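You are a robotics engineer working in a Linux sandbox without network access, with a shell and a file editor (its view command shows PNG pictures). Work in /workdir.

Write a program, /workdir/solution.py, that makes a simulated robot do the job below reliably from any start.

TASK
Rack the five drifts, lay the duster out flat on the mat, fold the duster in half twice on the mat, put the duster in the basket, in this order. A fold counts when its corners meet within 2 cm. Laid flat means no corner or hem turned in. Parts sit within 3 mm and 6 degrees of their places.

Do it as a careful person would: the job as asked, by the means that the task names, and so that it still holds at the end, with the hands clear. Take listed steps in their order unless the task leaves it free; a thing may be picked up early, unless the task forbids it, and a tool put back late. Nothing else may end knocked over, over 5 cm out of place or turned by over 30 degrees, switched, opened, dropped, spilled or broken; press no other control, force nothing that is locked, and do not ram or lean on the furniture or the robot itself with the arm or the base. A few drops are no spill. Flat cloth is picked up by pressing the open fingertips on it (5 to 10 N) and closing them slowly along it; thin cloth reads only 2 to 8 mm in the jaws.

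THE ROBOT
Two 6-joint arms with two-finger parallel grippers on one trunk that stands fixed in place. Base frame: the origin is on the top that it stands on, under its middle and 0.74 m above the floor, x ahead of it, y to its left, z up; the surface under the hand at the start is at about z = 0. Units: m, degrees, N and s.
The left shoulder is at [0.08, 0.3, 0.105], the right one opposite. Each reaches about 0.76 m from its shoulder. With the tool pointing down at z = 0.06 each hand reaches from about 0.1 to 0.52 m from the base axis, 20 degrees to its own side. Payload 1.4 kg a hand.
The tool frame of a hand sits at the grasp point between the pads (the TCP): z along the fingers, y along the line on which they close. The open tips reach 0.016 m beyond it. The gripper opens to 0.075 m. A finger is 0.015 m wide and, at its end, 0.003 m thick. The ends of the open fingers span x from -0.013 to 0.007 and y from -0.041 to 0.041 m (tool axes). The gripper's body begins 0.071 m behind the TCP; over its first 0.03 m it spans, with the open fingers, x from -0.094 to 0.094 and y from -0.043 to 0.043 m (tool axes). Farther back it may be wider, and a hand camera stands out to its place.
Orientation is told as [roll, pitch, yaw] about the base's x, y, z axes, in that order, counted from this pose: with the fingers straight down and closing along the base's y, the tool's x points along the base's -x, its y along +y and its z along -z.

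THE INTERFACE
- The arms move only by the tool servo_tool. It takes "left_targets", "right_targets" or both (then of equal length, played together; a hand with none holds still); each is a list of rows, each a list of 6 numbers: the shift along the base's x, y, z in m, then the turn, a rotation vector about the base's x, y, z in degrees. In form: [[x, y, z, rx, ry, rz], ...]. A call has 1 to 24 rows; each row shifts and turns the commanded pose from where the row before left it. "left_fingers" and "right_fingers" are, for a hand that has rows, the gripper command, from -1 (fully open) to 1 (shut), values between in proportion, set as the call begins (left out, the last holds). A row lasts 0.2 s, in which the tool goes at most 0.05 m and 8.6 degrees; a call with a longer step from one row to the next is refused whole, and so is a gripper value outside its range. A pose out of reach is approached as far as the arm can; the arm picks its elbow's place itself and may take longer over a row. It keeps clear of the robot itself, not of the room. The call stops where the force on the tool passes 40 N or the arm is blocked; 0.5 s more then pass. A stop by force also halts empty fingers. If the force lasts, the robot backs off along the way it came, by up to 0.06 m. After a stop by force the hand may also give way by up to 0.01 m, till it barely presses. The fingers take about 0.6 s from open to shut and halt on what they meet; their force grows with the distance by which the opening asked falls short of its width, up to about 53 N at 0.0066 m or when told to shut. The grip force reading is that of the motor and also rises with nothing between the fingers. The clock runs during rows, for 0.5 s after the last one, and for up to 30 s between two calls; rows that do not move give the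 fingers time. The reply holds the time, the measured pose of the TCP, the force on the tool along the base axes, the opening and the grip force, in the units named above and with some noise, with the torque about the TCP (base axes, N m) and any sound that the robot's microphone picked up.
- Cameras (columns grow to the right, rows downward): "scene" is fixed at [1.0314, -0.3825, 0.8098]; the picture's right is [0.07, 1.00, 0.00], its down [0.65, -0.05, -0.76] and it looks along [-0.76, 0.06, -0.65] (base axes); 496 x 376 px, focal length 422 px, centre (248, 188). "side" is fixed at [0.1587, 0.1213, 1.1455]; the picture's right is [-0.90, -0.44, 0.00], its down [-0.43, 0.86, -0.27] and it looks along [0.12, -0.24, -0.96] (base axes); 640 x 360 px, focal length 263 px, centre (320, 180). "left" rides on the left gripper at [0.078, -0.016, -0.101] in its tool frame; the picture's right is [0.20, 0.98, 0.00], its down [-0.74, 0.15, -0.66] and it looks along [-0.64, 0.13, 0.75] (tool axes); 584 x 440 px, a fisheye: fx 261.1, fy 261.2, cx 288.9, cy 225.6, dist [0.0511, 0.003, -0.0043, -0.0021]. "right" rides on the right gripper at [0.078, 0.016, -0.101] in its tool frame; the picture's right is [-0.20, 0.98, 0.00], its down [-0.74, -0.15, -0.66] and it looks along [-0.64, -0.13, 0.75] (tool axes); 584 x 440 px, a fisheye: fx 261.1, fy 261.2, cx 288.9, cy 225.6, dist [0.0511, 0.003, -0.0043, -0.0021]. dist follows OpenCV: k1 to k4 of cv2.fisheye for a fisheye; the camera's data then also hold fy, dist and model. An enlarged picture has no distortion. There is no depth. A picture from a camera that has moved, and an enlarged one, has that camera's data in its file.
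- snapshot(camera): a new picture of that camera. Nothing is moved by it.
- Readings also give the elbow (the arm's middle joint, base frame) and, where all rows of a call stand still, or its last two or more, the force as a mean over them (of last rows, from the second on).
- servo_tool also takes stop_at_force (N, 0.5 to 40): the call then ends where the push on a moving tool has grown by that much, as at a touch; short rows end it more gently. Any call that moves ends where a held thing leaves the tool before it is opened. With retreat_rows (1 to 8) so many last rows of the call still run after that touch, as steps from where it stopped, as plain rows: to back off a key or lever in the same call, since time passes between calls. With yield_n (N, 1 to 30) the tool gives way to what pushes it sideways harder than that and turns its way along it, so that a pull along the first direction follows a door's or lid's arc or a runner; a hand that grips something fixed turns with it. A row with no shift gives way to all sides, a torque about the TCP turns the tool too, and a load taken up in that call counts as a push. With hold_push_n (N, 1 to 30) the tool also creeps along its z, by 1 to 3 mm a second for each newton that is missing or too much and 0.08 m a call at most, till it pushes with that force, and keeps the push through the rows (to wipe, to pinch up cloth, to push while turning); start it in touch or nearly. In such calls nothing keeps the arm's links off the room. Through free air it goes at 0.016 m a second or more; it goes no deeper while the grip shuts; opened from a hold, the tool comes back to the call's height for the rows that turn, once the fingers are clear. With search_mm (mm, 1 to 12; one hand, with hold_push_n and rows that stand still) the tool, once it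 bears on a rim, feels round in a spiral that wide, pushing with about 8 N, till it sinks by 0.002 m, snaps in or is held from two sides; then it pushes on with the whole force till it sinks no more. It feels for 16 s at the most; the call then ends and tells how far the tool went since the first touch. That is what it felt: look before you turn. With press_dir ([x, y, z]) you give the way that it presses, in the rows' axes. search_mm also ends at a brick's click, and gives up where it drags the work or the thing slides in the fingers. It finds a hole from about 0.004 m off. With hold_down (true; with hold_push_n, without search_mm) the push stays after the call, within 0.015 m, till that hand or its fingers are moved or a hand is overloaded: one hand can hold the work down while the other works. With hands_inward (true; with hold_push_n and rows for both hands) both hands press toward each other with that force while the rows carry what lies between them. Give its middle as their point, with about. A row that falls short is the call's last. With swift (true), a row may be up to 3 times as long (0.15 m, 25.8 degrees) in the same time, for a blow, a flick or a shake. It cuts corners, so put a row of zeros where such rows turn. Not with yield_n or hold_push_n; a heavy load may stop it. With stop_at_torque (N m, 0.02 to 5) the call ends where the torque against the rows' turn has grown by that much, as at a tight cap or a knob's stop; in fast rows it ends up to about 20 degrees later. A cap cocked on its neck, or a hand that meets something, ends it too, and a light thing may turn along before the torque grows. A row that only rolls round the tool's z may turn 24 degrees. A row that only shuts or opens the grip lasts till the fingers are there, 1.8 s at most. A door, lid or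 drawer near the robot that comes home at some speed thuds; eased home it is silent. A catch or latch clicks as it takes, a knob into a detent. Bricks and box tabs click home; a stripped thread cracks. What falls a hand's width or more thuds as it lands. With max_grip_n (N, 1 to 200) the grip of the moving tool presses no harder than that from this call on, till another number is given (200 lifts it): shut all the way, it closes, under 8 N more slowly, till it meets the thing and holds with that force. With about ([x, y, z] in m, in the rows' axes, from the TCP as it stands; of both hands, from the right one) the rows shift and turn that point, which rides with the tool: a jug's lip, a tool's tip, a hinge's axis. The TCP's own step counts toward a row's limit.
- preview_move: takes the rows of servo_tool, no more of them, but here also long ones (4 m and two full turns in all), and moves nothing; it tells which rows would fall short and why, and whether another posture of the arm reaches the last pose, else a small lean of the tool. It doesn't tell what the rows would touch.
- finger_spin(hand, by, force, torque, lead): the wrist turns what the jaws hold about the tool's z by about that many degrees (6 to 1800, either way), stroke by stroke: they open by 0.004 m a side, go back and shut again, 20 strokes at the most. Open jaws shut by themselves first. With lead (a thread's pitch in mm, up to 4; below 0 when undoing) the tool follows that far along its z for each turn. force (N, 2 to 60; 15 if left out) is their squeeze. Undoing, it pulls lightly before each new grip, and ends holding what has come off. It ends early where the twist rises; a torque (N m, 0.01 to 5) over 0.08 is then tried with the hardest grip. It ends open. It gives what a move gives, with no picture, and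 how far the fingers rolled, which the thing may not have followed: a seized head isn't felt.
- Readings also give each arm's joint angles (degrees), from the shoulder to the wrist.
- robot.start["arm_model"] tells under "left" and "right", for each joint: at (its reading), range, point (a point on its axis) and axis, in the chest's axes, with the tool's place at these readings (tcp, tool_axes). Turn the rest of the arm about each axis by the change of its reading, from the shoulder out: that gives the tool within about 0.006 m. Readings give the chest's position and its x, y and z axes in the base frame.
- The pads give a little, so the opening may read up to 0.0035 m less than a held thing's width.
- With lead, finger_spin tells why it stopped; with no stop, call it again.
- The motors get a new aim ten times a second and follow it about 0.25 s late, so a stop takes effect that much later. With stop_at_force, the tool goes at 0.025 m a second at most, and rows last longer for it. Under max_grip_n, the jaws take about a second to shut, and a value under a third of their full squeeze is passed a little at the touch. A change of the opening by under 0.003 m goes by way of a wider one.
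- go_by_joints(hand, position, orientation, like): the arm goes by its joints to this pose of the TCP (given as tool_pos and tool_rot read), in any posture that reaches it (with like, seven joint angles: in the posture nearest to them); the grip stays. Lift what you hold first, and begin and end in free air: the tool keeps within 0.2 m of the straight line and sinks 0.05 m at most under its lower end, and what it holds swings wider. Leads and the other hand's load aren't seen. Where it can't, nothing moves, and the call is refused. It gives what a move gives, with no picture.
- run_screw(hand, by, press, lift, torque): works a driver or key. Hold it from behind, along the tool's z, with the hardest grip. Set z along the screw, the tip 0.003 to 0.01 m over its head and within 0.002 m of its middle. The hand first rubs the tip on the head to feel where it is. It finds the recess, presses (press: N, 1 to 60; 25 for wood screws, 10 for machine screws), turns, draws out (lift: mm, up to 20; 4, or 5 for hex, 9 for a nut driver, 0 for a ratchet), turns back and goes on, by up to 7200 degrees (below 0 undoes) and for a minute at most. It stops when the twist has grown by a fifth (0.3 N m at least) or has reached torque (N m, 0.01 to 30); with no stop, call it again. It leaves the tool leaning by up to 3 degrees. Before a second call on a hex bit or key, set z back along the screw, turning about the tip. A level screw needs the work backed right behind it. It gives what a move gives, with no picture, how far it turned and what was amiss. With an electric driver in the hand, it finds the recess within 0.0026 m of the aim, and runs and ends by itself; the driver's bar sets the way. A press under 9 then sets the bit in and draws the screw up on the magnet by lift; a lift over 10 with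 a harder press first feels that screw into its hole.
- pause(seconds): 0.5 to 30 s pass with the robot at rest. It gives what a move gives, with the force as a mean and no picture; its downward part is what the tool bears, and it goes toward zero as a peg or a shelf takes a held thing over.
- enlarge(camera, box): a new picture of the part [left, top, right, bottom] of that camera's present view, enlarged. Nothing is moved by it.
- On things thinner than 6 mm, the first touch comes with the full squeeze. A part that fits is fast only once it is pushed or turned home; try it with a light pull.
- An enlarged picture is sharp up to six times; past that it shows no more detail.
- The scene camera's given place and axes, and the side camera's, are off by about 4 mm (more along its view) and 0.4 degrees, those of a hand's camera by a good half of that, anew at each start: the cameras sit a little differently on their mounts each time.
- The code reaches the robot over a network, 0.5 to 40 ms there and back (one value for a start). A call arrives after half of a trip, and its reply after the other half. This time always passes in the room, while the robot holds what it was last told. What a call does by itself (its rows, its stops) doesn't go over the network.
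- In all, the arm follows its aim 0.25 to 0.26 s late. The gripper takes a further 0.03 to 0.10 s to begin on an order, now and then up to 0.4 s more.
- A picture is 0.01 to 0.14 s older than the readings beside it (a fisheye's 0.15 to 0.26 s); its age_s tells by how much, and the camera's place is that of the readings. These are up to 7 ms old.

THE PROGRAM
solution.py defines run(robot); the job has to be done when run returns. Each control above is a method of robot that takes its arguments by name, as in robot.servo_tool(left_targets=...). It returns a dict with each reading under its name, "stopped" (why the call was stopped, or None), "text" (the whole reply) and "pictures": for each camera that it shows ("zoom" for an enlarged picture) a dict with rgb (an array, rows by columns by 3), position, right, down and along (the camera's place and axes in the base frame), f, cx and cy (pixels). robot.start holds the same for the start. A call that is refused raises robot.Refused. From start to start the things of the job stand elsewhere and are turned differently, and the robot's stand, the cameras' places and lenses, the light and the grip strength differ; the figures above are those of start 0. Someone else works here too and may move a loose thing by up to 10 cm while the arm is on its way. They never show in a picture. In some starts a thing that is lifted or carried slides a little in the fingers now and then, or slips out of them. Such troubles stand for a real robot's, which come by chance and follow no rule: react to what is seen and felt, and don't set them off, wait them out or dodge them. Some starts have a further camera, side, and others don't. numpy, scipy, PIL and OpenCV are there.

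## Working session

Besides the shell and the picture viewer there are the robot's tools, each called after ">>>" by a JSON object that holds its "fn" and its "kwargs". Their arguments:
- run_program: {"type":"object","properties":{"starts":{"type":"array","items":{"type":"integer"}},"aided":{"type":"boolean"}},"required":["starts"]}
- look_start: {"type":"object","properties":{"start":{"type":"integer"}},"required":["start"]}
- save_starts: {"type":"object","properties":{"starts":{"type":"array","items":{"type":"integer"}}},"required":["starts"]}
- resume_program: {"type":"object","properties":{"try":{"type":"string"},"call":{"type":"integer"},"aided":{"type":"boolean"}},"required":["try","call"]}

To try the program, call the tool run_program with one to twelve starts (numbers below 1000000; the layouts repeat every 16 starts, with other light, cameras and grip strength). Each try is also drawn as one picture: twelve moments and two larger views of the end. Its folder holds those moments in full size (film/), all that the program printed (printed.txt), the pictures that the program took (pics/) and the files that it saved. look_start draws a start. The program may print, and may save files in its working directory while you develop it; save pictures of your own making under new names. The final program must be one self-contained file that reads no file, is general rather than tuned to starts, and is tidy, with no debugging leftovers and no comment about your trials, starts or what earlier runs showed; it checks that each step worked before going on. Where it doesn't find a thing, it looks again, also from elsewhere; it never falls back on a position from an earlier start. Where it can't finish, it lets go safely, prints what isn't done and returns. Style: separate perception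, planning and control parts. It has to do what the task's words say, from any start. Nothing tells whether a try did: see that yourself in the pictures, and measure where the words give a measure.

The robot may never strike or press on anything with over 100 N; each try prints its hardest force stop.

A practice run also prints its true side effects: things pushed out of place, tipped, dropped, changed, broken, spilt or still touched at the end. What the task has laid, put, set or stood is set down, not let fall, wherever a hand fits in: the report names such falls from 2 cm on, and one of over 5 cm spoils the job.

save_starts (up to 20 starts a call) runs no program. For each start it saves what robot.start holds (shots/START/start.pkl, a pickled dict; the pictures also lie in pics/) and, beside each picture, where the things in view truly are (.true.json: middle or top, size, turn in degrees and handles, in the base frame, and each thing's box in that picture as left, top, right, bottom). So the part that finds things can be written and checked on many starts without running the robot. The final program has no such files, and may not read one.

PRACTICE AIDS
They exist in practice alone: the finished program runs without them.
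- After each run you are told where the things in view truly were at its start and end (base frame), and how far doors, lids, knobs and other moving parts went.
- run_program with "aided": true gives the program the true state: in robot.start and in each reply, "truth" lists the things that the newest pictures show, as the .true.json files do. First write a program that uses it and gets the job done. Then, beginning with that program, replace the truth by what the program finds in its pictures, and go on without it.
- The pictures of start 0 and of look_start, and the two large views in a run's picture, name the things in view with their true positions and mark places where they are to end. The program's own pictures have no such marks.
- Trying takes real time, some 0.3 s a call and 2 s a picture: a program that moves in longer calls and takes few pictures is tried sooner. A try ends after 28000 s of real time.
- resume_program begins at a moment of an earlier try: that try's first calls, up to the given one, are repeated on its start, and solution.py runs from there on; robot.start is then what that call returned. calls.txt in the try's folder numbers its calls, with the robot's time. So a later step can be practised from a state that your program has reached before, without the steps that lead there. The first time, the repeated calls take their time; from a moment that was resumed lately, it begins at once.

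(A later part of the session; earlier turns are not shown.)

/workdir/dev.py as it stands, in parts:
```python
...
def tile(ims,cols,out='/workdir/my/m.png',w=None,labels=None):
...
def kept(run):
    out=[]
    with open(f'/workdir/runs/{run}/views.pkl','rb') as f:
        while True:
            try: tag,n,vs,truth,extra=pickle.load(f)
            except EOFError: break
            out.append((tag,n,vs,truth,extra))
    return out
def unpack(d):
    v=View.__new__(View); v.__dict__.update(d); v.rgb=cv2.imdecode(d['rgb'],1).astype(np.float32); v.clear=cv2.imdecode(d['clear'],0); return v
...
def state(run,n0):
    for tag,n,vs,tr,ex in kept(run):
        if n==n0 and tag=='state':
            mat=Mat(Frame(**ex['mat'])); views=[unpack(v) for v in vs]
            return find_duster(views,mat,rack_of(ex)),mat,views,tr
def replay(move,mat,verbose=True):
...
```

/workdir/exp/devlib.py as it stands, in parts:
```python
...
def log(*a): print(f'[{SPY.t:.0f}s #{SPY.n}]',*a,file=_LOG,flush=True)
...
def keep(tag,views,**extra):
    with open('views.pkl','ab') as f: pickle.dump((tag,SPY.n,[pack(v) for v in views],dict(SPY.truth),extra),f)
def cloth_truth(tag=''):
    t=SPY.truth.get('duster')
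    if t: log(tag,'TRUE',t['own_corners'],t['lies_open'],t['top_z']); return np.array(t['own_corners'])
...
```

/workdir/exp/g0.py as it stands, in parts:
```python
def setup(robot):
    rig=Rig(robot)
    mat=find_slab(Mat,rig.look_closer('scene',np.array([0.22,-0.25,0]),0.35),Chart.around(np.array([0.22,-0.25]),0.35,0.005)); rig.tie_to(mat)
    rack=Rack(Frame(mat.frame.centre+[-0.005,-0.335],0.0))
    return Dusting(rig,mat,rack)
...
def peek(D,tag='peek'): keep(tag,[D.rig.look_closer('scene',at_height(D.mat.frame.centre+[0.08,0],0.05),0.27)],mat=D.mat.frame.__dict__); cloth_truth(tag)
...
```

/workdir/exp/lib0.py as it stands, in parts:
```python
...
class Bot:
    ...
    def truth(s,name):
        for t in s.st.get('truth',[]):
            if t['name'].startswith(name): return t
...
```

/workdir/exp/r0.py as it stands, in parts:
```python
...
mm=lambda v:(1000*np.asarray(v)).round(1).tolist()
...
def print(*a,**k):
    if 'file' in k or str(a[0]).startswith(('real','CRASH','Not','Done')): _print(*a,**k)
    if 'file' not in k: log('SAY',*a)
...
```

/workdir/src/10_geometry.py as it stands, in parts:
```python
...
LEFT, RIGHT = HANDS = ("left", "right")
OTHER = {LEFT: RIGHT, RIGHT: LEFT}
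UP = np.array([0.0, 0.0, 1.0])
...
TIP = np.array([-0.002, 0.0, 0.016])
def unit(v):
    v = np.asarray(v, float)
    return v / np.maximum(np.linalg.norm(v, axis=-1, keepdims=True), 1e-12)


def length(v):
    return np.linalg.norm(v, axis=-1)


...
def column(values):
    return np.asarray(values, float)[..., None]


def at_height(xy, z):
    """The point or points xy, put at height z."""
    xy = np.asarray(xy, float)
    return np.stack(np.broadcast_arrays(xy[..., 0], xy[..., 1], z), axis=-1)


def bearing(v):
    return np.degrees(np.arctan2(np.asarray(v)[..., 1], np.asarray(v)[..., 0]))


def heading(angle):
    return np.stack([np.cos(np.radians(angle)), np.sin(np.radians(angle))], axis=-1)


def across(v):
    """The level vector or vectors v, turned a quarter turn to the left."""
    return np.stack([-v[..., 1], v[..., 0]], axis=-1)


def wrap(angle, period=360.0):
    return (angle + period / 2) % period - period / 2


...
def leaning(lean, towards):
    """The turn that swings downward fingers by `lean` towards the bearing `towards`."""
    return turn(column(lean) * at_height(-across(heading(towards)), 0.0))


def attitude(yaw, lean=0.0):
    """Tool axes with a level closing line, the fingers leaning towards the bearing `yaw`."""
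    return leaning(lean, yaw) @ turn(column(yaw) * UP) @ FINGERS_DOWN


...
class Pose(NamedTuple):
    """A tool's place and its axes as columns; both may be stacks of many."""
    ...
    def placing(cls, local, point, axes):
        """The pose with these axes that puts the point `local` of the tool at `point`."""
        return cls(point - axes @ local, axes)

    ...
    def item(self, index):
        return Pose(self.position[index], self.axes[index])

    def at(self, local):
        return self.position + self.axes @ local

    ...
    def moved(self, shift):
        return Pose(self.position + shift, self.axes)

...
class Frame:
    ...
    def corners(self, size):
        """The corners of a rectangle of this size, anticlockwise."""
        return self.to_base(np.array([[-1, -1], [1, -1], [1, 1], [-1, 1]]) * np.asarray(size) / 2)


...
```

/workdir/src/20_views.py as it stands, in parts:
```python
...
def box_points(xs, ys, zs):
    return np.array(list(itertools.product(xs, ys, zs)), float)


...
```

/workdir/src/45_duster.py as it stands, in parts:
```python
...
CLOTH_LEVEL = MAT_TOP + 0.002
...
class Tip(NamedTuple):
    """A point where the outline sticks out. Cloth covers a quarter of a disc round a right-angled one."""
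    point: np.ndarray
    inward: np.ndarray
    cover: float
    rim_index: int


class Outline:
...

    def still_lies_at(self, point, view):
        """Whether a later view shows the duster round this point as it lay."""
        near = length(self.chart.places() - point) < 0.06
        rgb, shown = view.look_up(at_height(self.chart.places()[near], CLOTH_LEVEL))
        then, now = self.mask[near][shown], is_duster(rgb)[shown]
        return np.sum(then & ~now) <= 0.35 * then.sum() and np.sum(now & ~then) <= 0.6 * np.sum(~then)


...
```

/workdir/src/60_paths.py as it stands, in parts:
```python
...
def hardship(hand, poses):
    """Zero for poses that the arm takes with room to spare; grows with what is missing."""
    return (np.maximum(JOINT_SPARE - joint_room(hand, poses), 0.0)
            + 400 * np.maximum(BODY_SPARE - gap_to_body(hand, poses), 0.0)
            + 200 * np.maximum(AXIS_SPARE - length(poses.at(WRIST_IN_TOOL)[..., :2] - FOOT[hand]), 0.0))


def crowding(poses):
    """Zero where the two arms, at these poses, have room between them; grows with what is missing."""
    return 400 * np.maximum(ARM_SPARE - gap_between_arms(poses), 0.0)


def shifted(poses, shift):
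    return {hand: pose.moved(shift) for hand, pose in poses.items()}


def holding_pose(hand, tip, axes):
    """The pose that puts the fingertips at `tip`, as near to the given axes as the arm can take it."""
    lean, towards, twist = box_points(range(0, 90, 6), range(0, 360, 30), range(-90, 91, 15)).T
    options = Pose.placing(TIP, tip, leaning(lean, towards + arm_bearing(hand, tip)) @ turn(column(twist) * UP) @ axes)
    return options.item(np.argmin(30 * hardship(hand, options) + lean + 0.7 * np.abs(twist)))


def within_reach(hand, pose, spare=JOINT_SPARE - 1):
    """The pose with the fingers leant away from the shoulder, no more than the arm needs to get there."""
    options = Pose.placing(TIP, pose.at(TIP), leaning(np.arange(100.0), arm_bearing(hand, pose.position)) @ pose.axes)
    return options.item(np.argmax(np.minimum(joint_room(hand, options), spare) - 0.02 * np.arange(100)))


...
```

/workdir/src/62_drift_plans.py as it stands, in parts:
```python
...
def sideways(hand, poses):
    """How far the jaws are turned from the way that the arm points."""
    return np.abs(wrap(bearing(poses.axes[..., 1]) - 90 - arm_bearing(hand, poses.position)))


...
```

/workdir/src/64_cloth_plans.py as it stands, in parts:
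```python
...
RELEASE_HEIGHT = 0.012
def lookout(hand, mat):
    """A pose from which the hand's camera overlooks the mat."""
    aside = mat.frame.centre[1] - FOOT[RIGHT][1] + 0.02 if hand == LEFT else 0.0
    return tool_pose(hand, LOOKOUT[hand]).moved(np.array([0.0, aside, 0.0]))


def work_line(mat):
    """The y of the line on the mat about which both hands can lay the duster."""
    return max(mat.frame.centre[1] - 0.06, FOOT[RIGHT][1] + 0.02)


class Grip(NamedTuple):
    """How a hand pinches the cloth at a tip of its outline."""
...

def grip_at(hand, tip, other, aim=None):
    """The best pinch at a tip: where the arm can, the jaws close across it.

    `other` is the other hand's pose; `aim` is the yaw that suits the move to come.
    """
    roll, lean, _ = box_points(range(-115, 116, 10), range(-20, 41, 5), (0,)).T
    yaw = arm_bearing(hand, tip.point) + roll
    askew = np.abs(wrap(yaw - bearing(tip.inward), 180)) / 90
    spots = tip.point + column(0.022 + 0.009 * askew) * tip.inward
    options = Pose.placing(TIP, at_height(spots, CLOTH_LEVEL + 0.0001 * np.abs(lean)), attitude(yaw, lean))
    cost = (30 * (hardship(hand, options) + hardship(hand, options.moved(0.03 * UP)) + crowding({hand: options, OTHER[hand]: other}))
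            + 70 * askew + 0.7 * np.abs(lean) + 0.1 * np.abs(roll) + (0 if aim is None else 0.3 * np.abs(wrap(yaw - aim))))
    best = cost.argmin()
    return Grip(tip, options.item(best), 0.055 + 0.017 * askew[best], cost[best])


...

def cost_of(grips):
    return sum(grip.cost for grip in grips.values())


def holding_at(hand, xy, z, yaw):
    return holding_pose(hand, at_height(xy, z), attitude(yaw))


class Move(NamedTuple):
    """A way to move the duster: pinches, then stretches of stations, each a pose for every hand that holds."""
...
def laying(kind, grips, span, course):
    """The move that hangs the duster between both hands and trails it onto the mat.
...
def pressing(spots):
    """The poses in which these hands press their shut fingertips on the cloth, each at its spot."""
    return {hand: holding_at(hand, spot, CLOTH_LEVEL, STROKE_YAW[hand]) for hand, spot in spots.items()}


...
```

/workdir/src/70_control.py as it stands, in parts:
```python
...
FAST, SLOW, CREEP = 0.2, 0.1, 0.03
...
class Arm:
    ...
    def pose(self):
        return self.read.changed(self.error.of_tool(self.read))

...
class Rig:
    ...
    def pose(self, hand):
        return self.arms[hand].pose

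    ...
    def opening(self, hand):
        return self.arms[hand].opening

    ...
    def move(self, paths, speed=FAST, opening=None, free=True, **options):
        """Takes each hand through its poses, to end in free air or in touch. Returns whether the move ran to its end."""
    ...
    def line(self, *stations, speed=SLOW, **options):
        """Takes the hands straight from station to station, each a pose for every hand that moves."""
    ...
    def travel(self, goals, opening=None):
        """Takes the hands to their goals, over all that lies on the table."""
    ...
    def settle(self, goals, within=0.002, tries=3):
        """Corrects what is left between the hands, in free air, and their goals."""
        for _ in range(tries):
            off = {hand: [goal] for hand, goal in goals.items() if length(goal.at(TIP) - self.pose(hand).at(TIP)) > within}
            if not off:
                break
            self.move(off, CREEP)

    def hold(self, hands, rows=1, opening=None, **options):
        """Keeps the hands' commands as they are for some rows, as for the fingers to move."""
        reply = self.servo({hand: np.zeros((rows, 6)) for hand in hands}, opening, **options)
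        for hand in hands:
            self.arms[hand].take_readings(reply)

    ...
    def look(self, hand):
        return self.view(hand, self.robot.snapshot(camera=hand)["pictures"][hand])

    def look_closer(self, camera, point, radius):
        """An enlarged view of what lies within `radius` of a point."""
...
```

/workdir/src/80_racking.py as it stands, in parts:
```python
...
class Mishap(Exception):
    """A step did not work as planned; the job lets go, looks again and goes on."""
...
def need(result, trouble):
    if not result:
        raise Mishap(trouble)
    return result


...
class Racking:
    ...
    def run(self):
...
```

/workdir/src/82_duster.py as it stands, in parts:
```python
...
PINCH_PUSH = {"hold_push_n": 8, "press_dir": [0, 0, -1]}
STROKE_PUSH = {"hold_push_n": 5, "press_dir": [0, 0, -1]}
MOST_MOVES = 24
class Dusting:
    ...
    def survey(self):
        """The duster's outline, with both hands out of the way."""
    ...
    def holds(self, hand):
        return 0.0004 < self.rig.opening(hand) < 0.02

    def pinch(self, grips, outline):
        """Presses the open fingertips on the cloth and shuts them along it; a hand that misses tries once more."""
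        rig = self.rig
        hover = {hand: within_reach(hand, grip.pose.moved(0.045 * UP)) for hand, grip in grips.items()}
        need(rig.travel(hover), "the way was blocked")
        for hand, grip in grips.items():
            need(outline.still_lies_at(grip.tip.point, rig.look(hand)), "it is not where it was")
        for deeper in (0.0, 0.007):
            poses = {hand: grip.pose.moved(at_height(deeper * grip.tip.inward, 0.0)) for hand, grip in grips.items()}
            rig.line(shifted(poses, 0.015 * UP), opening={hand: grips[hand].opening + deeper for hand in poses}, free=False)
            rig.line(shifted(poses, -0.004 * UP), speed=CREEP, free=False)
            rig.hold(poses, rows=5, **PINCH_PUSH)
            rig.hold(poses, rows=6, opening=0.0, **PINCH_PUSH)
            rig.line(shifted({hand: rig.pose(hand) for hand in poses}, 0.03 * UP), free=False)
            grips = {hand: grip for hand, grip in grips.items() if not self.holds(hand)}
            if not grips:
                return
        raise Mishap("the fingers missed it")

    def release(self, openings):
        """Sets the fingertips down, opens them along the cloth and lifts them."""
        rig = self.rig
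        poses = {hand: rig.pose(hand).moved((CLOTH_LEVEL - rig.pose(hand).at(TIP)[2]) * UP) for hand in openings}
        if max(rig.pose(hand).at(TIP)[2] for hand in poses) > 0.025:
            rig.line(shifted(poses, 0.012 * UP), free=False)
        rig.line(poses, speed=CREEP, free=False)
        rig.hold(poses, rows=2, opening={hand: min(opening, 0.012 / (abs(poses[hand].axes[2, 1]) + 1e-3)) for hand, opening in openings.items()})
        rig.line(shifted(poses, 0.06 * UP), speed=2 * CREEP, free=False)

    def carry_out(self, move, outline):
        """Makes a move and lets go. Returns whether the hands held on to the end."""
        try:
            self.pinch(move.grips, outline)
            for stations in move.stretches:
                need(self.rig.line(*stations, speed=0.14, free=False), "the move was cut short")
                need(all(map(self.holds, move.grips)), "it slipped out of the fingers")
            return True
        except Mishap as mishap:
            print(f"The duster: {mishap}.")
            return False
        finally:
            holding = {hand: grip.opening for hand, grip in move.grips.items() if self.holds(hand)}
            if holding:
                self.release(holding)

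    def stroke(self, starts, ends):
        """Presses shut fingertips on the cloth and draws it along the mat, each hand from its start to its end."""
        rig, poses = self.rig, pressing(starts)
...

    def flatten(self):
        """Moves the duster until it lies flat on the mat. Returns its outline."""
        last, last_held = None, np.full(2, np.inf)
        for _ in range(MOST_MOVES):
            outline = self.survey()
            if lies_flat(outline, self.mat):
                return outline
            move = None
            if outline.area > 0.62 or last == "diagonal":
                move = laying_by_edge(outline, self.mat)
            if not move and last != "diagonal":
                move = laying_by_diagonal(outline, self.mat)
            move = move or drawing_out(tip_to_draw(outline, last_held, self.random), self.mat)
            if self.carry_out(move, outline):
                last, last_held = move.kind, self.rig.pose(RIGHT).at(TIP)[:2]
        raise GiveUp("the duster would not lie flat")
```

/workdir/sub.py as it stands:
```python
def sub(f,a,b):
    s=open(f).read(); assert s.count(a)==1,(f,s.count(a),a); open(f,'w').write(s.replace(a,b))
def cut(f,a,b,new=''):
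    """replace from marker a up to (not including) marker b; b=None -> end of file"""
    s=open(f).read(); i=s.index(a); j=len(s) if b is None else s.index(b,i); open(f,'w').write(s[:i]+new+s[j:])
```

View /workdir/my/m.png

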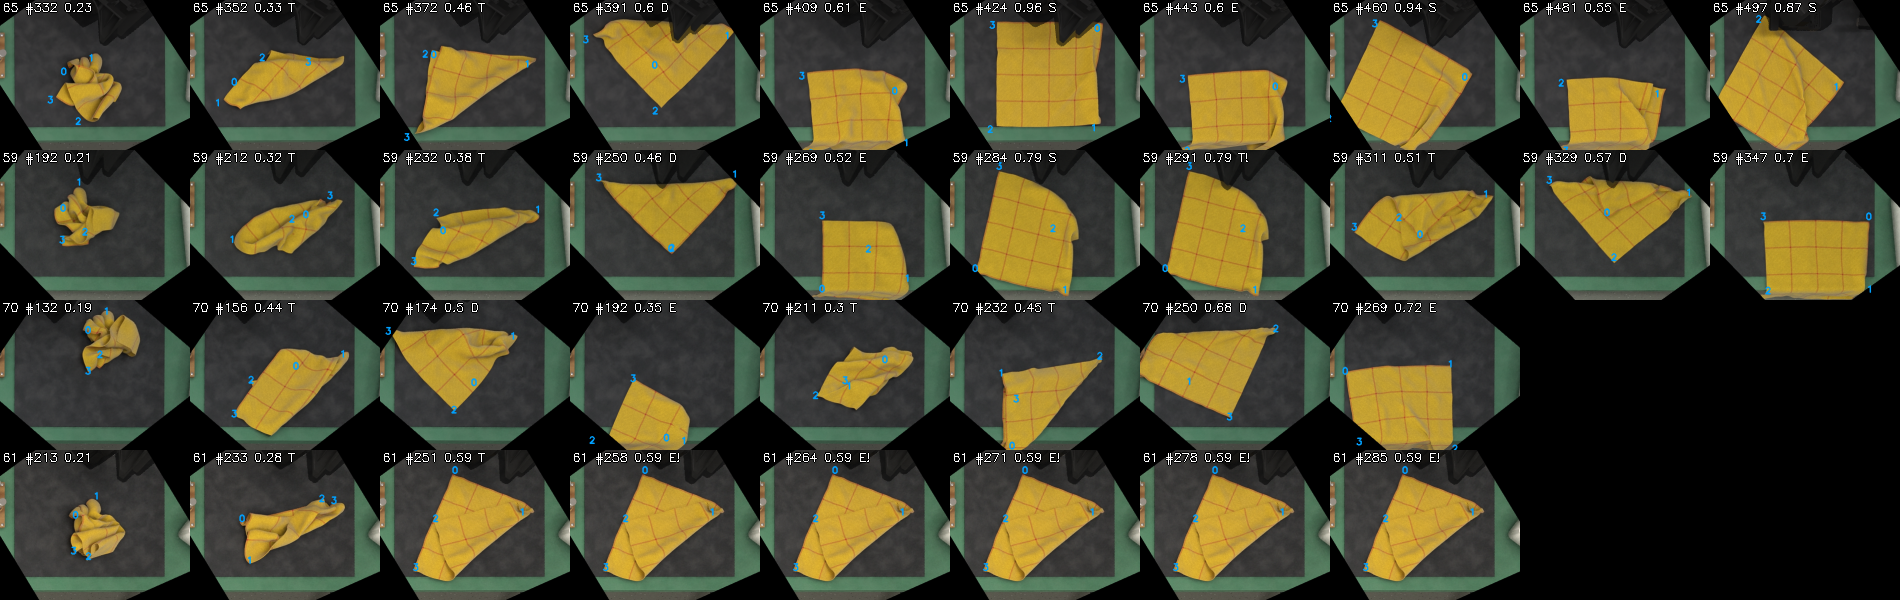

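```bash
cd /workdir && python3 - <<'E'
from sub import *
f='src/82_duster.py'
sub(f,'STROKE_PUSH = {"hold_push_n": 5,','STROKE_PUSH = {"hold_push_n": 2,')
cut(f,'        for deeper in (0.0, 0.007):','    def flatten(self):','''        for deeper in (0.0, 0.007):
            poses = {hand: grip.pose.moved(at_height(deeper * grip.tip.inward, 0.0)) for hand, grip in grips.items()}
            self.touch_down(poses, {hand: grips[hand].opening + deeper for hand in poses})
            rig.hold(poses, rows=5, **PINCH_PUSH)
            rig.hold(poses, rows=6, opening=0.0, **PINCH_PUSH)
            self.lift(poses, 0.03)
            grips = {hand: grip for hand, grip in grips.items() if not self.holds(hand)}
            if not grips:
                return
        raise Mishap("the fingers missed it")

    def touch_down(self, poses, opening=None):
        self.rig.line(shifted(poses, 0.015 * UP), opening=opening)
        self.rig.settle(shifted(poses, 0.013 * UP), within=0.004, tries=1)
        self.rig.line(shifted(poses, -0.004 * UP), speed=CREEP, free=False)

    def lift(self, hands, height):
        self.rig.line({hand: self.rig.pose(hand).moved(height * UP) for hand in hands})

    def release(self, hands):
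        """Opens the fingers just above the cloth and draws them back."""
        rig = self.rig
        poses = {hand: rig.pose(hand) for hand in hands}
        rig.hold(poses, rows=2, opening={hand: min(0.055, 0.016 / (abs(pose.axes[2, 1]) + 1e-3)) for hand, pose in poses.items()})
        back = {hand: pose.moved(-0.03 * pose.axes[:, 2]) for hand, pose in poses.items()}
        rig.line(back, shifted(back, 0.03 * UP), speed=2 * CREEP)

    def set_down(self, hands):
        """Lowers whatever these hands still hold onto the mat."""
        rig = self.rig
        for z, speed in ((0.04, SLOW), (RELEASE_HEIGHT, CREEP)):
            rig.line({hand: rig.pose(hand).moved(min(z - rig.pose(hand).at(TIP)[2], 0.0) * UP) for hand in hands}, speed=speed)

    def carry_out(self, move, outline):
        """Makes a move and lets go. Returns whether the hands held on to the end."""
        try:
            self.pinch(move.grips, outline)
            for stations in move.stretches:
                need(self.rig.line(*stations, speed=0.14), "the move was cut short")
                need(all(map(self.holds, move.grips)), "it slipped out of the fingers")
            self.release(move.grips)
            return True
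        except Mishap as mishap:
            print(f"The duster: {mishap}.")
            holding = list(filter(self.holds, move.grips))
            if holding:
                self.set_down(holding)
                self.release(holding)
            return False

    def stroke(self, starts, ends):
        """Presses shut fingertips on the cloth and draws it along the mat, each hand from its start to its end."""
        rig, poses = self.rig, pressing(starts)
        need(rig.travel({hand: within_reach(hand, pose.moved(0.045 * UP)) for hand, pose in poses.items()}, opening=0.01), "the way was blocked")
        for hand in poses:
            rig.look(hand)
        self.touch_down(poses)
        rig.hold(poses, rows=3, **STROKE_PUSH)
        rig.line({hand: pose.moved((rig.pose(hand).at(TIP)[2] - CLOTH_LEVEL) * UP) for hand, pose in pressing(ends).items()},
                 speed=2 * CREEP, free=False, **STROKE_PUSH)
        self.lift(poses, 0.05)

''')
f='src/64_cloth_plans.py'
cut(f,'def grip_at(','def cost_of','''def grip_at(hand, tip, other, aim):
    """The best pinch at a tip: where the arm can, and always at a straight side, the jaws close along the rim.

    `other` is the other hand's pose; `aim` is the yaw that suits the move to come.
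    """
    off, lean, _ = box_points(range(0, 360, 10 if tip.cover < 0.5 else 180), range(-20, 41, 5), (0,)).T
    yaw, askew = bearing(tip.inward) + off, np.abs(wrap(off, 180)) / 90
    spots = tip.point + column(0.022 + 0.009 * askew) * tip.inward
    options = Pose.placing(TIP, at_height(spots, CLOTH_LEVEL + 0.0001 * np.abs(lean)), attitude(yaw, lean))
    cost = (30 * (hardship(hand, options) + hardship(hand, options.moved(0.03 * UP)) + crowding({hand: options, OTHER[hand]: other}))
            + 70 * askew + 0.7 * np.abs(lean) + 0.1 * sideways(hand, options) + 0.3 * np.abs(wrap(yaw - aim)))
    best = cost.argmin()
    return Grip(tip, options.item(best), 0.055 + 0.017 * askew[best], cost[best])


def grips_at(tips, mat, aims):
    """The best pinches of both hands at once, each at its tip."""
    pairs = []
    for first, second in (HANDS, HANDS[::-1]):
        grip = grip_at(first, tips[first], lookout(second, mat).moved(UP), aims[first])
        pairs.append({first: grip, second: grip_at(second, tips[second], grip.pose, aims[second])})
    return min(pairs, key=cost_of)


''')
f='src/45_duster.py'
sub(f,'''    cover: float
    rim_index: int
''','''    cover: float = 0.5
    rim_index: int = 0
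''')
sub(f,'''    def still_lies_at(''','''    def corners(self):
        """Where lines fitted to four sides of the rim meet: near right, far right, far left, near left."""
        centre, size, yaw = cv2.minAreaRect((1000 * self.rim).astype(np.float32))
        normals = heading(wrap(yaw, 90) + np.array([180, 270, 0, 90]))
        reach = self.rim @ normals.T
        side = (reach - np.percentile(reach, 90, axis=0)).argmax(axis=1)
        lines = []
        for index, normal in enumerate(normals):
            along, out = self.rim[side == index] @ across(normal), reach[side == index, index]
            slope, level = least_squares(lambda x: x[0] * along + x[1] - out, [0.0, np.median(out)], loss="soft_l1", f_scale=0.001).x
            lines.append([*(normal - slope * across(normal)), -level])
        crossings = np.cross(lines, np.roll(lines, -1, axis=0))
        return crossings[:, :2] / crossings[:, 2:]

    def still_lies_at(''')
E
cat > exp/h0.py <<'E'
def side_tips(a,b): return Tip(a,unit(b-a)),Tip(b,unit(a-b))
def fold1(o,mat,lean=30,x0=0.2):
    c=o.corners(); r,l=side_tips((c[0]+c[1])/2,(c[2]+c[3])/2)
    grips=grips_at({LEFT:l,RIGHT:r},mat,{LEFT:-90,RIGHT:-90})
    x,y=mat.frame.centre[0]+x0,work_line(mat)+0.035
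    course=[(x-b,y,z) for b,z in ((0,0.15),(0.02,0.128),(0.08,0.1),(0.14,0.045),(0.17,RELEASE_HEIGHT))]
    m=laying('fold1',grips,length(grips[LEFT].spot-grips[RIGHT].spot),course)
    for st,k in zip(m.stretches[1],(0.3,0.7,1,1)):
        for h,p in st.items(): st[h]=within_reach(h,Pose.placing(TIP,p.at(TIP),leaning(k*lean,0.0)@attitude(-90.0,np.degrees(np.arccos(-grips[h].pose.axes[2,2])))))
    return m
def fold2(o,mat,lean=35,way=1,share=0.5,opening=0.07):
    c=o.corners(); a,b=(c[0]+c[3])/2,(c[1]+c[2])/2; d=unit(b-a)
    g=grip_at(RIGHT,Tip(a+share*(b-a)-0.022*d,d),lookout(LEFT,mat),0.0)._replace(opening=opening)
    x,y=mat.frame.centre[0]+0.09,work_line(mat)-0.08*way
    st=lambda s,z,k:{RIGHT:holding_pose(RIGHT,np.array([x,y+way*s,z]),leaning(k*lean,-90.0*way)@attitude(0.0))}
    return Move('fold2',{RIGHT:g},[[{RIGHT:g.pose.moved(0.11*UP)},st(0,0.16,0)],[st(0.02,0.128,0.3),st(0.08,0.1,0.7),st(0.14,0.045,1),st(0.17,RELEASE_HEIGHT+0.002,1)]])
def gaps(tag=''):
    c=np.array(SPY.truth['duster']['own_corners']); log('GAPS',tag,{f'{i}{j}':mm(c[j]-c[i]) for i,j in itertools.combinations(range(4),2) if length(c[i]-c[j])<0.1})
PEEK=[]
@after(Rig,'line')
def _(s,r,*a,**k):
    if PEEK and k.get('speed')==0.14: peek(PEEK[0])
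    if PEEK: log('   line',k.get('speed'),{h:mm(s.pose(h).at(TIP)-p.at(TIP)) for h,p in a[-1].items()})
E
cat > exp/h1.py <<'E'
def main(robot):
    D=setup(robot); PEEK.append(D)
    o=D.survey(); log(mm(o.corners())); log(SPY.truth['duster'])
    D.carry_out(fold1(o,D.mat),o)
    o=D.survey(); gaps(); log(mm(o.corners())); log(SPY.truth['duster'])
    D.carry_out(fold2(o,D.mat),o)
    o=D.survey(); gaps(); log(mm(o.corners())); log(SPY.truth['duster'])
E
./mk r0 f1 g0 h0 h1 && python3 - <<'E'
from dev import *
o,mat,views,tr=state('020_start65',424)
print(o.corners(),tr['duster'],mat.frame)
def after(*a): return lambda f:f
exec(open('exp/h0.py').read())
m=fold1(o,mat); print({h:(g.spot,g.yaw,g.cost) for h,g in m.grips.items()}); replay(m,mat)
m=fold2(o,mat); replay(m,mat)
E
```

```text
[[ 0.1051 -0.4145]
 [ 0.4135 -0.4168]
 [ 0.4085 -0.125 ]
 [ 0.1032 -0.1005]] {'name': 'duster', 'centre': [0.273, -0.274, 0.005], 'corners': [[0.123, -0.113, 0.004], [0.115, -0.428, 0.004], [0.428, -0.434, 0.009], [0.423, -0.123, 0.007]], 'top_z': 0.025, 'own_corners': [[0.123, -0.113, 0.004], [0.423, -0.123, 0.007], [0.428, -0.434, 0.009], [0.115, -0.428, 0.004]], 'lies_open': 0.96} Frame(centre=array([ 0.2087, -0.2842]), yaw=np.float64(0.32982753126124625))
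{'left': (array([ 0.2561, -0.1348]), np.float64(-89.3456692070822), np.float64(9.58144950203581)), 'right': (array([ 0.259 , -0.3937]), np.float64(-89.3456692070822), np.float64(6.658012396584585))}
l [ 0.26 -0.13  0.04] [ 66  50  47  73  87 -23] b0.107 r [ 0.27 -0.39  0.04] [-33  -3 123  60  90  56] b0.108 gap 0.045
l [ 0.27 -0.13  0.05] [ 65  50  45  74  88 -24] b0.109 r [ 0.27 -0.39  0.05] [-32  -3 120  62  90  57] b0.116 gap 0.044
l [ 0.28 -0.13  0.06] [ 65  50  43  75  89 -24] b0.111 r [ 0.28 -0.39  0.06] [-31  -2 118  64  90  59] b0.124 gap 0.044
l [ 0.29 -0.13  0.07] [ 65  51  41  76  90 -25] b0.109 r [ 0.29 -0.39  0.07] [-30  -1 115  66  90  60] b0.132 gap 0.044
l [ 0.3  -0.13  0.08] [ 63  48  42  75  91 -27] b0.116 r [ 0.3  -0.39  0.08] [-28   1 109  69  90  62] b0.145 gap 0.048
l [ 0.32 -0.13  0.1 ] [ 62  46  43  73  91 -28] b0.123 r [ 0.32 -0.39  0.1 ] [-26   4 103  73  90  63] b0.155 gap 0.052
l [ 0.33 -0.13  0.11] [ 60  44  43  72  91 -30] b0.129 r [ 0.33 -0.38  0.11] [-25   6  97  77  90  65] b0.162 gap 0.056
l [ 0.35 -0.12  0.13] [ 59  43  43  70  91 -31] b0.135 r [ 0.35 -0.38  0.13] [-23   9  90  80  90  66] b0.166 gap 0.061
l [ 0.36 -0.12  0.13] [ 57  41  47  66  92 -33] b0.142 r [ 0.36 -0.38  0.13] [-22  11  87  81  90  68] b0.171 gap 0.064
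l [ 0.38 -0.12  0.14] [ 56  39  50  62  92 -34] b0.146 r [ 0.38 -0.38  0.14] [-21  13  84  81  90  69] b0.175 gap 0.068
l [ 0.39 -0.12  0.14] [ 55  37  53  57  92 -36] b0.151 r [ 0.39 -0.38  0.14] [-20  14  80  81  89  70] b0.179 gap 0.071
l [ 0.41 -0.12  0.15] [ 53  35  56  53  92 -37] b0.156 r [ 0.41 -0.37  0.15] [-19  16  77  81  89  71] b0.181 gap 0.074

l [ 0.4  -0.12  0.14] [ 54  38  51  58  92 -37] b0.154 r [ 0.4  -0.37  0.14] [-20  13  82  78  89  71] b0.186 gap 0.070
l [ 0.4  -0.12  0.14] [ 55  41  46  63  92 -37] b0.153 r [ 0.4  -0.37  0.14] [-20  11  87  75  88  70] b0.188 gap 0.066
l [ 0.39 -0.12  0.13] [ 55  45  40  68  92 -36] b0.146 r [ 0.39 -0.37  0.13] [-21   9  91  72  87  69] b0.188 gap 0.062
l [ 0.37 -0.12  0.12] [ 58  43  45  67  96 -34] b0.139 r [ 0.37 -0.37  0.12] [-23   1 103  65  85  68] b0.182 gap 0.055
l [ 0.35 -0.12  0.11] [ 61  43  49  67 100 -32] b0.126 r [ 0.35 -0.37  0.11] [-26  -6 112  59  83  65] b0.163 gap 0.049
l [ 0.33 -0.12  0.1 ] [ 65  43  51  68 104 -30] b0.112 r [ 0.33 -0.37  0.1 ] [-29 -13 121  54  81  63] b0.136 gap 0.044
l [ 0.31 -0.12  0.08] [ 68  38  64  59 108 -27] b0.099 r [ 0.31 -0.37  0.08] [-33 -18 130  48  78  60] b0.108 gap 0.043
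l [ 0.29 -0.12  0.06] [ 71  35  73  52 112 -25] b0.082 r [ 0.29 -0.37  0.06] [-38 -24 139  44  75  57] b0.082 gap 0.042
l [ 0.27 -0.12  0.04] [ 75  34  80  46 115 -22] b0.067 r [ 0.27 -0.37  0.04] [-43 -28 147  40  72  52] b0.056 gap 0.042
l [ 0.26 -0.12  0.03] [ 76  34  83  45 116 -21] b0.060 r [ 0.26 -0.37  0.03] [-45 -29 149  39  72  51] b0.045 gap 0.041
l [ 0.25 -0.12  0.02] [ 77  35  85  43 116 -20] b0.054 r [ 0.25 -0.37  0.02] [-47 -30 152  38  72  49] b0.036 gap 0.039
l [ 0.24 -0.12  0.01] [ 79  35  87  41 117 -18] b0.047 r [ 0.24 -0.37  0.01] [-49 -31 155  37  72  48] b0.028 gap 0.038

r [ 0.26 -0.26  0.05] [  7   5 115  70  88   9] b0.029 gap 0.231
r [ 0.26 -0.26  0.07] [  7   4 112  73  88   9] b0.029 gap 0.230
r [ 0.26 -0.26  0.08] [  7   3 110  77  88   9] b0.031 gap 0.229
r [ 0.26 -0.26  0.1 ] [  7   2 107  80  88   9] b0.030 gap 0.229
r [ 0.26 -0.26  0.12] [  7  -2 106  81  88   9] b0.030 gap 0.229
r [ 0.27 -0.28  0.12] [  3  -3 104  81  90   5] b0.030 gap 0.241
r [ 0.27 -0.3   0.13] [  0  -4 103  81  91   1] b0.032 gap 0.253
r [ 0.28 -0.32  0.14] [ -4  -5 101  80  91  -3] b0.037 gap 0.264
r [ 0.29 -0.34  0.15] [ -8  -7 101  78  91  -7] b0.045 gap 0.274
r [ 0.3  -0.36  0.16] [-12  -8 100  76  90 -12] b0.055 gap 0.282

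r [ 0.3  -0.35  0.15] [ -8  -5 100  76  94  -8] b0.050 gap 0.275
r [ 0.3  -0.35  0.14] [ -5  -2 100  77  98  -5] b0.047 gap 0.265
r [ 0.3  -0.34  0.13] [ -1   2  99  79 100  -1] b0.044 gap 0.256
r [ 0.3  -0.32  0.12] [  6   3 101  78 105   6] b0.042 gap 0.234
r [ 0.3  -0.3   0.11] [ 12   5 102  78 109  13] b0.044 gap 0.207
r [ 0.3  -0.28  0.1 ] [ 19   8 102  78 113  21] b0.050 gap 0.179
r [ 0.3  -0.26  0.08] [ 24  12 103  77 115  27] b0.058 gap 0.156
r [ 0.3  -0.24  0.06] [ 29  17 102  77 117  33] b0.069 gap 0.137
r [ 0.3  -0.22  0.04] [ 33  23 100  78 119  39] b0.083 gap 0.122
r [ 0.3  -0.21  0.03] [ 35  25  99  77 118  40] b0.089 gap 0.117
r [ 0.3  -0.2   0.02] [ 36  28  99  76 118  42] b0.096 gap 0.113
r [ 0.3  -0.19  0.01] [ 37  30  98  75 117  43] b0.104 gap 0.110
```

>>> {"fn": "resume_program", "kwargs": {"try": "020_start65", "call": 424, "aided": true}}

```text
start 65: the program ran to its end; ended at 614 s after 46 calls; force stops 2, the hardest at 52 N; side effects: none; picture: runs/021_start65/film.png
truly, at the start (base frame, m): red bearing drift middle [0.152, -0.767, 0.025], turned -18.0 degrees; purple bearing drift middle [0.293, -0.684, 0.025], turned -36.0 degrees; blue bearing drift middle [0.386, -0.652, 0.025], turned -118.0 degrees; green bearing drift middle [0.416, -0.795, 0.025], turned 64.0 degrees; orange bearing drift middle [0.275, -0.807, 0.025], turned 154.0 degrees; duster middle [0.312, -0.309, 0.023], its own corners [[0.254, -0.363, 0.004], [0.213, -0.281, 0.007], [0.404, -0.32, 0.004], [0.34, -0.403, 0.004]], 23% lying open; mat top [0.22, -0.3, 0.003], turned 90.0 degrees; cloth basket top [0.254, 0.107, 0.004], turned 85.0 degrees; basket middle [0.254, 0.107, 0.02], turned 85.0 degrees
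truly, at the end (base frame, m): red bearing drift middle [0.227, -0.683, 0.033], turned -66.0 degrees; purple bearing drift middle [0.202, -0.651, 0.017], turned 43.0 degrees; blue bearing drift middle [0.227, -0.587, 0.033], turned -128.0 degrees; green bearing drift middle [0.175, -0.663, 0.033], turned 9.0 degrees; orange bearing drift middle [0.175, -0.607, 0.033], turned 152.0 degrees; duster middle [0.323, -0.281, 0.019], its own corners [[0.325, -0.181, 0.008], [0.386, -0.334, 0.011], [0.408, -0.331, 0.014], [0.335, -0.404, 0.004]], 25% lying open; mat top [0.22, -0.3, 0.003], turned 90.0 degrees; cloth basket top [0.254, 0.107, 0.004], turned 85.0 degrees; basket middle [0.254, 0.107, 0.02], turned 85.0 degrees
real 138 cpu 4
```

```bash
cd /workdir && cut -c1-230 runs/021_start65/log.txt | grep -v "'name'"; cat >> dev.py <<'E'
def film(run,cols=4,w=420,k=0):
    R=[(unpack(vs[min(k,len(vs)-1)]).rgb,f'{run[9:]} #{n} {tag}') for tag,n,vs,tr,ex in kept(run)]
    tile([r[0] for r in R],cols,w=w,labels=[r[1] for r in R])
E
python3 - <<'E'
from dev import *
film('021_start65')
E
```

```text
[549s #8] STATE TRUE [[0.123, -0.113, 0.004], [0.423, -0.123, 0.007], [0.428, -0.434, 0.009], [0.115, -0.428, 0.004]] 0.96 0.025
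[549s #8]   area 1.0 tips [([104.5, -411.8], 0.29), ([410.5, -417.8], 0.26), ([406.0, -108.8], 0.25), ([113.5, -96.8], 0.3)]
[549s #8] [[105.5, -414.5], [412.3, -417.1], [410.1, -125.1], [104.3, -101.7]]
[555s #12]    line None {'left': [1.9, 1.8, -4.0], 'right': [-1.2, 2.6, -6.0]}
[558s #14]    line 0.03 {'left': [1.2, 1.3, 0.2], 'right': [-2.3, 1.1, 8.2]}
[560s #15]   press {'left': ([258.4, -134.1, 1.8], 12.0), 'right': ([256.7, -392.5, 9.6], 10.2)}
[567s #17]    line None {'left': [0.5, 1.6, -21.6], 'right': [-2.7, 3.3, 6.2]}
[567s #17]   pinched {'left': 0.003, 'right': 0.0027}
[570s #19] peek TRUE [[0.408, -0.122, 0.012], [0.464, -0.121, 0.029], [0.42, -0.422, 0.017], [0.398, -0.402, 0.025]] 0.13 0.17
[570s #19]    line 0.14 {'left': [-1.7, -3.2, -14.6], 'right': [-4.3, 2.1, 6.1]}
[574s #21] peek TRUE [[0.384, -0.105, 0.007], [0.378, -0.103, 0.007], [0.381, -0.419, 0.007], [0.368, -0.408, 0.005]] 0.46 0.032
[574s #21]    line 0.14 {'left': [6.1, -1.2, 4.7], 'right': [1.0, -0.1, 7.5]}
[578s #23]    line 0.06 {'left': [3.0, 2.7, 0.6], 'right': [2.3, -4.4, 3.2]}
[578s #23] MOVED fold1 True {'left': ([257.4, -135.4], -90, 10, 0.055, 10), 'right': ([258.8, -393.8], -90, 0, 0.055, 7)}
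[582s #28] STATE TRUE [[0.384, -0.105, 0.007], [0.377, -0.103, 0.006], [0.381, -0.418, 0.008], [0.368, -0.408, 0.005]] 0.49 0.024
[582s #28]   area 0.52 tips [([218.5, -392.3], 0.28), ([370.0, -401.3], 0.29), ([371.5, -87.8], 0.3), ([238.0, -87.8], 0.38)]
[582s #28] GAPS  {'01': [-7.0, 2.0, -1.0], '23': [-13.0, 10.0, -3.0]}
[582s #28] [[221.9, -395.7], [377.2, -401.9], [377.5, -86.5], [226.2, -84.3]]
[589s #31]    line None {'right': [0.1, -0.1, -0.1]}
[590s #32]    line 0.03 {'right': [-1.1, -0.3, 7.9]}
[592s #33]   press {'right': ([299.6, -242.4, 9.1], 11.7)}
[600s #35]    line None {'right': [-0.3, -0.3, 4.6]}
[600s #35]   pinched {'right': 0.0025}
[602s #37] peek TRUE [[0.33, -0.183, 0.004], [0.387, -0.392, 0.041], [0.397, -0.411, 0.044], [0.368, -0.407, 0.005]] 0.18 0.198
[602s #37]    line 0.14 {'right': [2.5, -2.1, 4.4]}
[606s #39] peek TRUE [[0.322, -0.181, 0.013], [0.386, -0.332, 0.016], [0.407, -0.328, 0.018], [0.335, -0.404, 0.005]] 0.23 0.061
[606s #39]    line 0.14 {'right': [4.4, -1.6, 10.0]}
[609s #41]    line 0.06 {'right': [1.1, 1.9, 1.0]}
[609s #41] MOVED fold2 True {'right': ([300.7, -242.1], -2, 0, 0.07, 2)}
[614s #46] STATE TRUE [[0.325, -0.181, 0.008], [0.386, -0.334, 0.011], [0.408, -0.331, 0.014], [0.335, -0.404, 0.004]] 0.25 0.059
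[614s #46]   area 0.26 tips [([277.0, -368.3], 0.38), ([325.0, -387.8], 0.29), ([395.5, -312.8], 0.26), ([377.5, -159.8], 0.29), ([268.0, -188.3], 0.41)]
[614s #46] GAPS  {'12': [22.0, 3.0, 3.0], '13': [-51.0, -70.0, -7.0]}
[614s #46] [[268.3, -393.2], [393.6, -331.2], [381.7, -157.2], [257.6, -176.4]]
[614s #46] SAY real 138 cpu 4
```

View /workdir/my/m.png

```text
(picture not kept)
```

```bash
cd /workdir && sed -n '1,2p;424,425p;446,449p' runs/021_start65/calls.txt | cut -c1-120; wc -l runs/021_start65/calls.txt
cat >> exp/h0.py <<'E'
def peek2(D,tag='peek'):
    p=D.rig.pose(RIGHT).at(TIP); c=np.array([0.3,p[1],p[2]/2])
    keep(tag,[D.rig.look_closer('scene',c,0.2)],mat=D.mat.frame.__dict__); keep(tag,[D.rig.look_closer('left',c,0.2)],mat=D.mat.frame.__dict__); cloth_truth(tag)
def shut_on(D,poses,opening,push=8):
    rig=D.rig; P=dict(PINCH_PUSH,hold_push_n=push)
    rig.travel({h:within_reach(h,p.moved(0.045*UP)) for h,p in poses.items()})
    for h in poses: rig.look(h)
    D.touch_down(poses,opening); rig.hold(poses,rows=5,**P); rig.hold(poses,rows=6,opening=0.0,**P); D.lift(poses,0.03); log('shut',{h:rig.opening(h) for h in poses})
E
cat > exp/h2.py <<'E'
def main(robot):
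    D=setup(robot); rig=D.rig
    o=D.survey(); c=o.corners(); a,b=(c[0]+c[3])/2,(c[1]+c[2])/2; d=unit(b-a)
    p=Pose.placing(TIP,at_height(a+0.012*d,CLOTH_LEVEL),attitude(bearing(d),-5.0))
    shut_on(D,{RIGHT:p},0.065); peek2(D)
    rig.line({RIGHT:holding_at(RIGHT,a+[0.03,0],0.1,0.0)}); peek2(D)
    rig.line({RIGHT:holding_at(RIGHT,a+[0.1,0],0.22,0.0)}); peek2(D)
    rig.line({RIGHT:holding_at(RIGHT,np.array([0.34,-0.38]),0.21,0.0)})
    st=lambda s,z,k:{RIGHT:holding_pose(RIGHT,np.array([0.34-0.2*s,-0.38+s,z]),leaning(k*35,-90.0)@attitude(0.0,25.0))}
    rig.line(st(0.03,0.18,0.3),st(0.11,0.14,0.7),speed=0.14); peek2(D)
    rig.line(st(0.19,0.06,1),st(0.23,0.016,1),speed=0.14); peek2(D)
    D.release([RIGHT]); o=D.survey(); gaps(); peek2(D)
E
./mk r0 f1 g0 h0 h2
```

```text
1 3.9 s servo_tool
2 3.9 s enlarge
424 547.8 s snapshot
425 547.9 s snapshot
446 575.1 s servo_tool
447 577.5 s servo_tool
448 581.6 s servo_tool
449 581.7 s enlarge
470 runs/021_start65/calls.txt
```

>>> {"fn": "resume_program", "kwargs": {"try": "021_start65", "call": 448, "aided": true}}

```text
start 65: the program ran to its end; ended at 625 s after 46 calls; force stops 0; side effects: none; picture: runs/022_start65/film.png
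truly, at the start (base frame, m): red bearing drift middle [0.152, -0.767, 0.025], turned -18.0 degrees; purple bearing drift middle [0.293, -0.684, 0.025], turned -36.0 degrees; blue bearing drift middle [0.386, -0.652, 0.025], turned -118.0 degrees; green bearing drift middle [0.416, -0.795, 0.025], turned 64.0 degrees; orange bearing drift middle [0.275, -0.807, 0.025], turned 154.0 degrees; duster middle [0.312, -0.309, 0.023], its own corners [[0.254, -0.363, 0.004], [0.213, -0.281, 0.007], [0.404, -0.32, 0.004], [0.34, -0.403, 0.004]], 23% lying open; mat top [0.22, -0.3, 0.003], turned 90.0 degrees; cloth basket top [0.254, 0.107, 0.004], turned 85.0 degrees; basket middle [0.254, 0.107, 0.02], turned 85.0 degrees
truly, at the end (base frame, m): red bearing drift middle [0.227, -0.683, 0.033], turned -66.0 degrees; purple bearing drift middle [0.202, -0.651, 0.017], turned 43.0 degrees; blue bearing drift middle [0.227, -0.587, 0.033], turned -128.0 degrees; green bearing drift middle [0.175, -0.663, 0.033], turned 9.0 degrees; orange bearing drift middle [0.175, -0.607, 0.033], turned 152.0 degrees; duster middle [0.341, -0.22, 0.021], its own corners [[0.335, -0.29, 0.004], [0.389, -0.194, 0.01], [0.41, -0.291, 0.004], [0.317, -0.348, 0.004]], 22% lying open; mat top [0.22, -0.3, 0.003], turned 90.0 degrees; cloth basket top [0.254, 0.107, 0.004], turned 85.0 degrees; basket middle [0.254, 0.107, 0.02], turned 85.0 degrees
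real 97 cpu 4
```

```bash
cd /workdir; cut -c1-200 runs/022_start65/log.txt | grep -v "'name'"; python3 - <<'E'
from dev import *
film('022_start65',cols=5,w=360)
E
```

```text
[584s #8] STATE TRUE [[0.384, -0.105, 0.007], [0.377, -0.103, 0.006], [0.381, -0.418, 0.008], [0.368, -0.408, 0.005]] 0.49 0.024
[584s #8]   area 0.52 tips [([217.7, -392.4], 0.29), ([367.7, -401.4], 0.3), ([372.2, -89.4], 0.31), ([238.7, -86.4], 0.38)]
[596s #14]   press {'right': ([227.0, -239.8, 15.1], 8.7)}
[604s #16] shut {'right': 0.0025}
[604s #19] peek TRUE [[0.363, -0.116, 0.006], [0.352, -0.121, 0.006], [0.36, -0.394, 0.006], [0.352, -0.402, 0.005]] 0.4 0.058
[606s #23] peek TRUE [[0.352, -0.121, 0.005], [0.356, -0.149, 0.006], [0.349, -0.365, 0.005], [0.337, -0.386, 0.004]] 0.29 0.125
[608s #27] peek TRUE [[0.366, -0.183, 0.053], [0.396, -0.225, 0.089], [0.393, -0.294, 0.084], [0.353, -0.267, 0.035]] 0.12 0.258
[613s #32] peek TRUE [[0.338, -0.294, 0.004], [0.382, -0.236, 0.004], [0.391, -0.322, 0.005], [0.357, -0.369, 0.005]] 0.14 0.172
[616s #36] peek TRUE [[0.334, -0.291, 0.008], [0.389, -0.194, 0.011], [0.409, -0.291, 0.004], [0.318, -0.348, 0.006]] 0.22 0.053
[625s #43] STATE TRUE [[0.335, -0.29, 0.004], [0.389, -0.194, 0.01], [0.41, -0.291, 0.004], [0.317, -0.348, 0.004]] 0.22 0.054
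[625s #43]   area 0.23 tips [([271.7, -234.9], 0.41), ([304.7, -330.9], 0.26), ([396.2, -275.4], 0.26), ([402.2, -138.9], 0.35), ([274.7, -149.4], 0.33)]
[625s #43] GAPS  {'02': [75.0, -1.0, 0.0], '03': [-18.0, -58.0, 0.0], '12': [21.0, -97.0, -6.0]}
[625s #46] peek TRUE [[0.335, -0.29, 0.004], [0.389, -0.194, 0.01], [0.41, -0.291, 0.004], [0.317, -0.348, 0.004]] 0.22 0.054
[625s #46] SAY real 97 cpu 4
```

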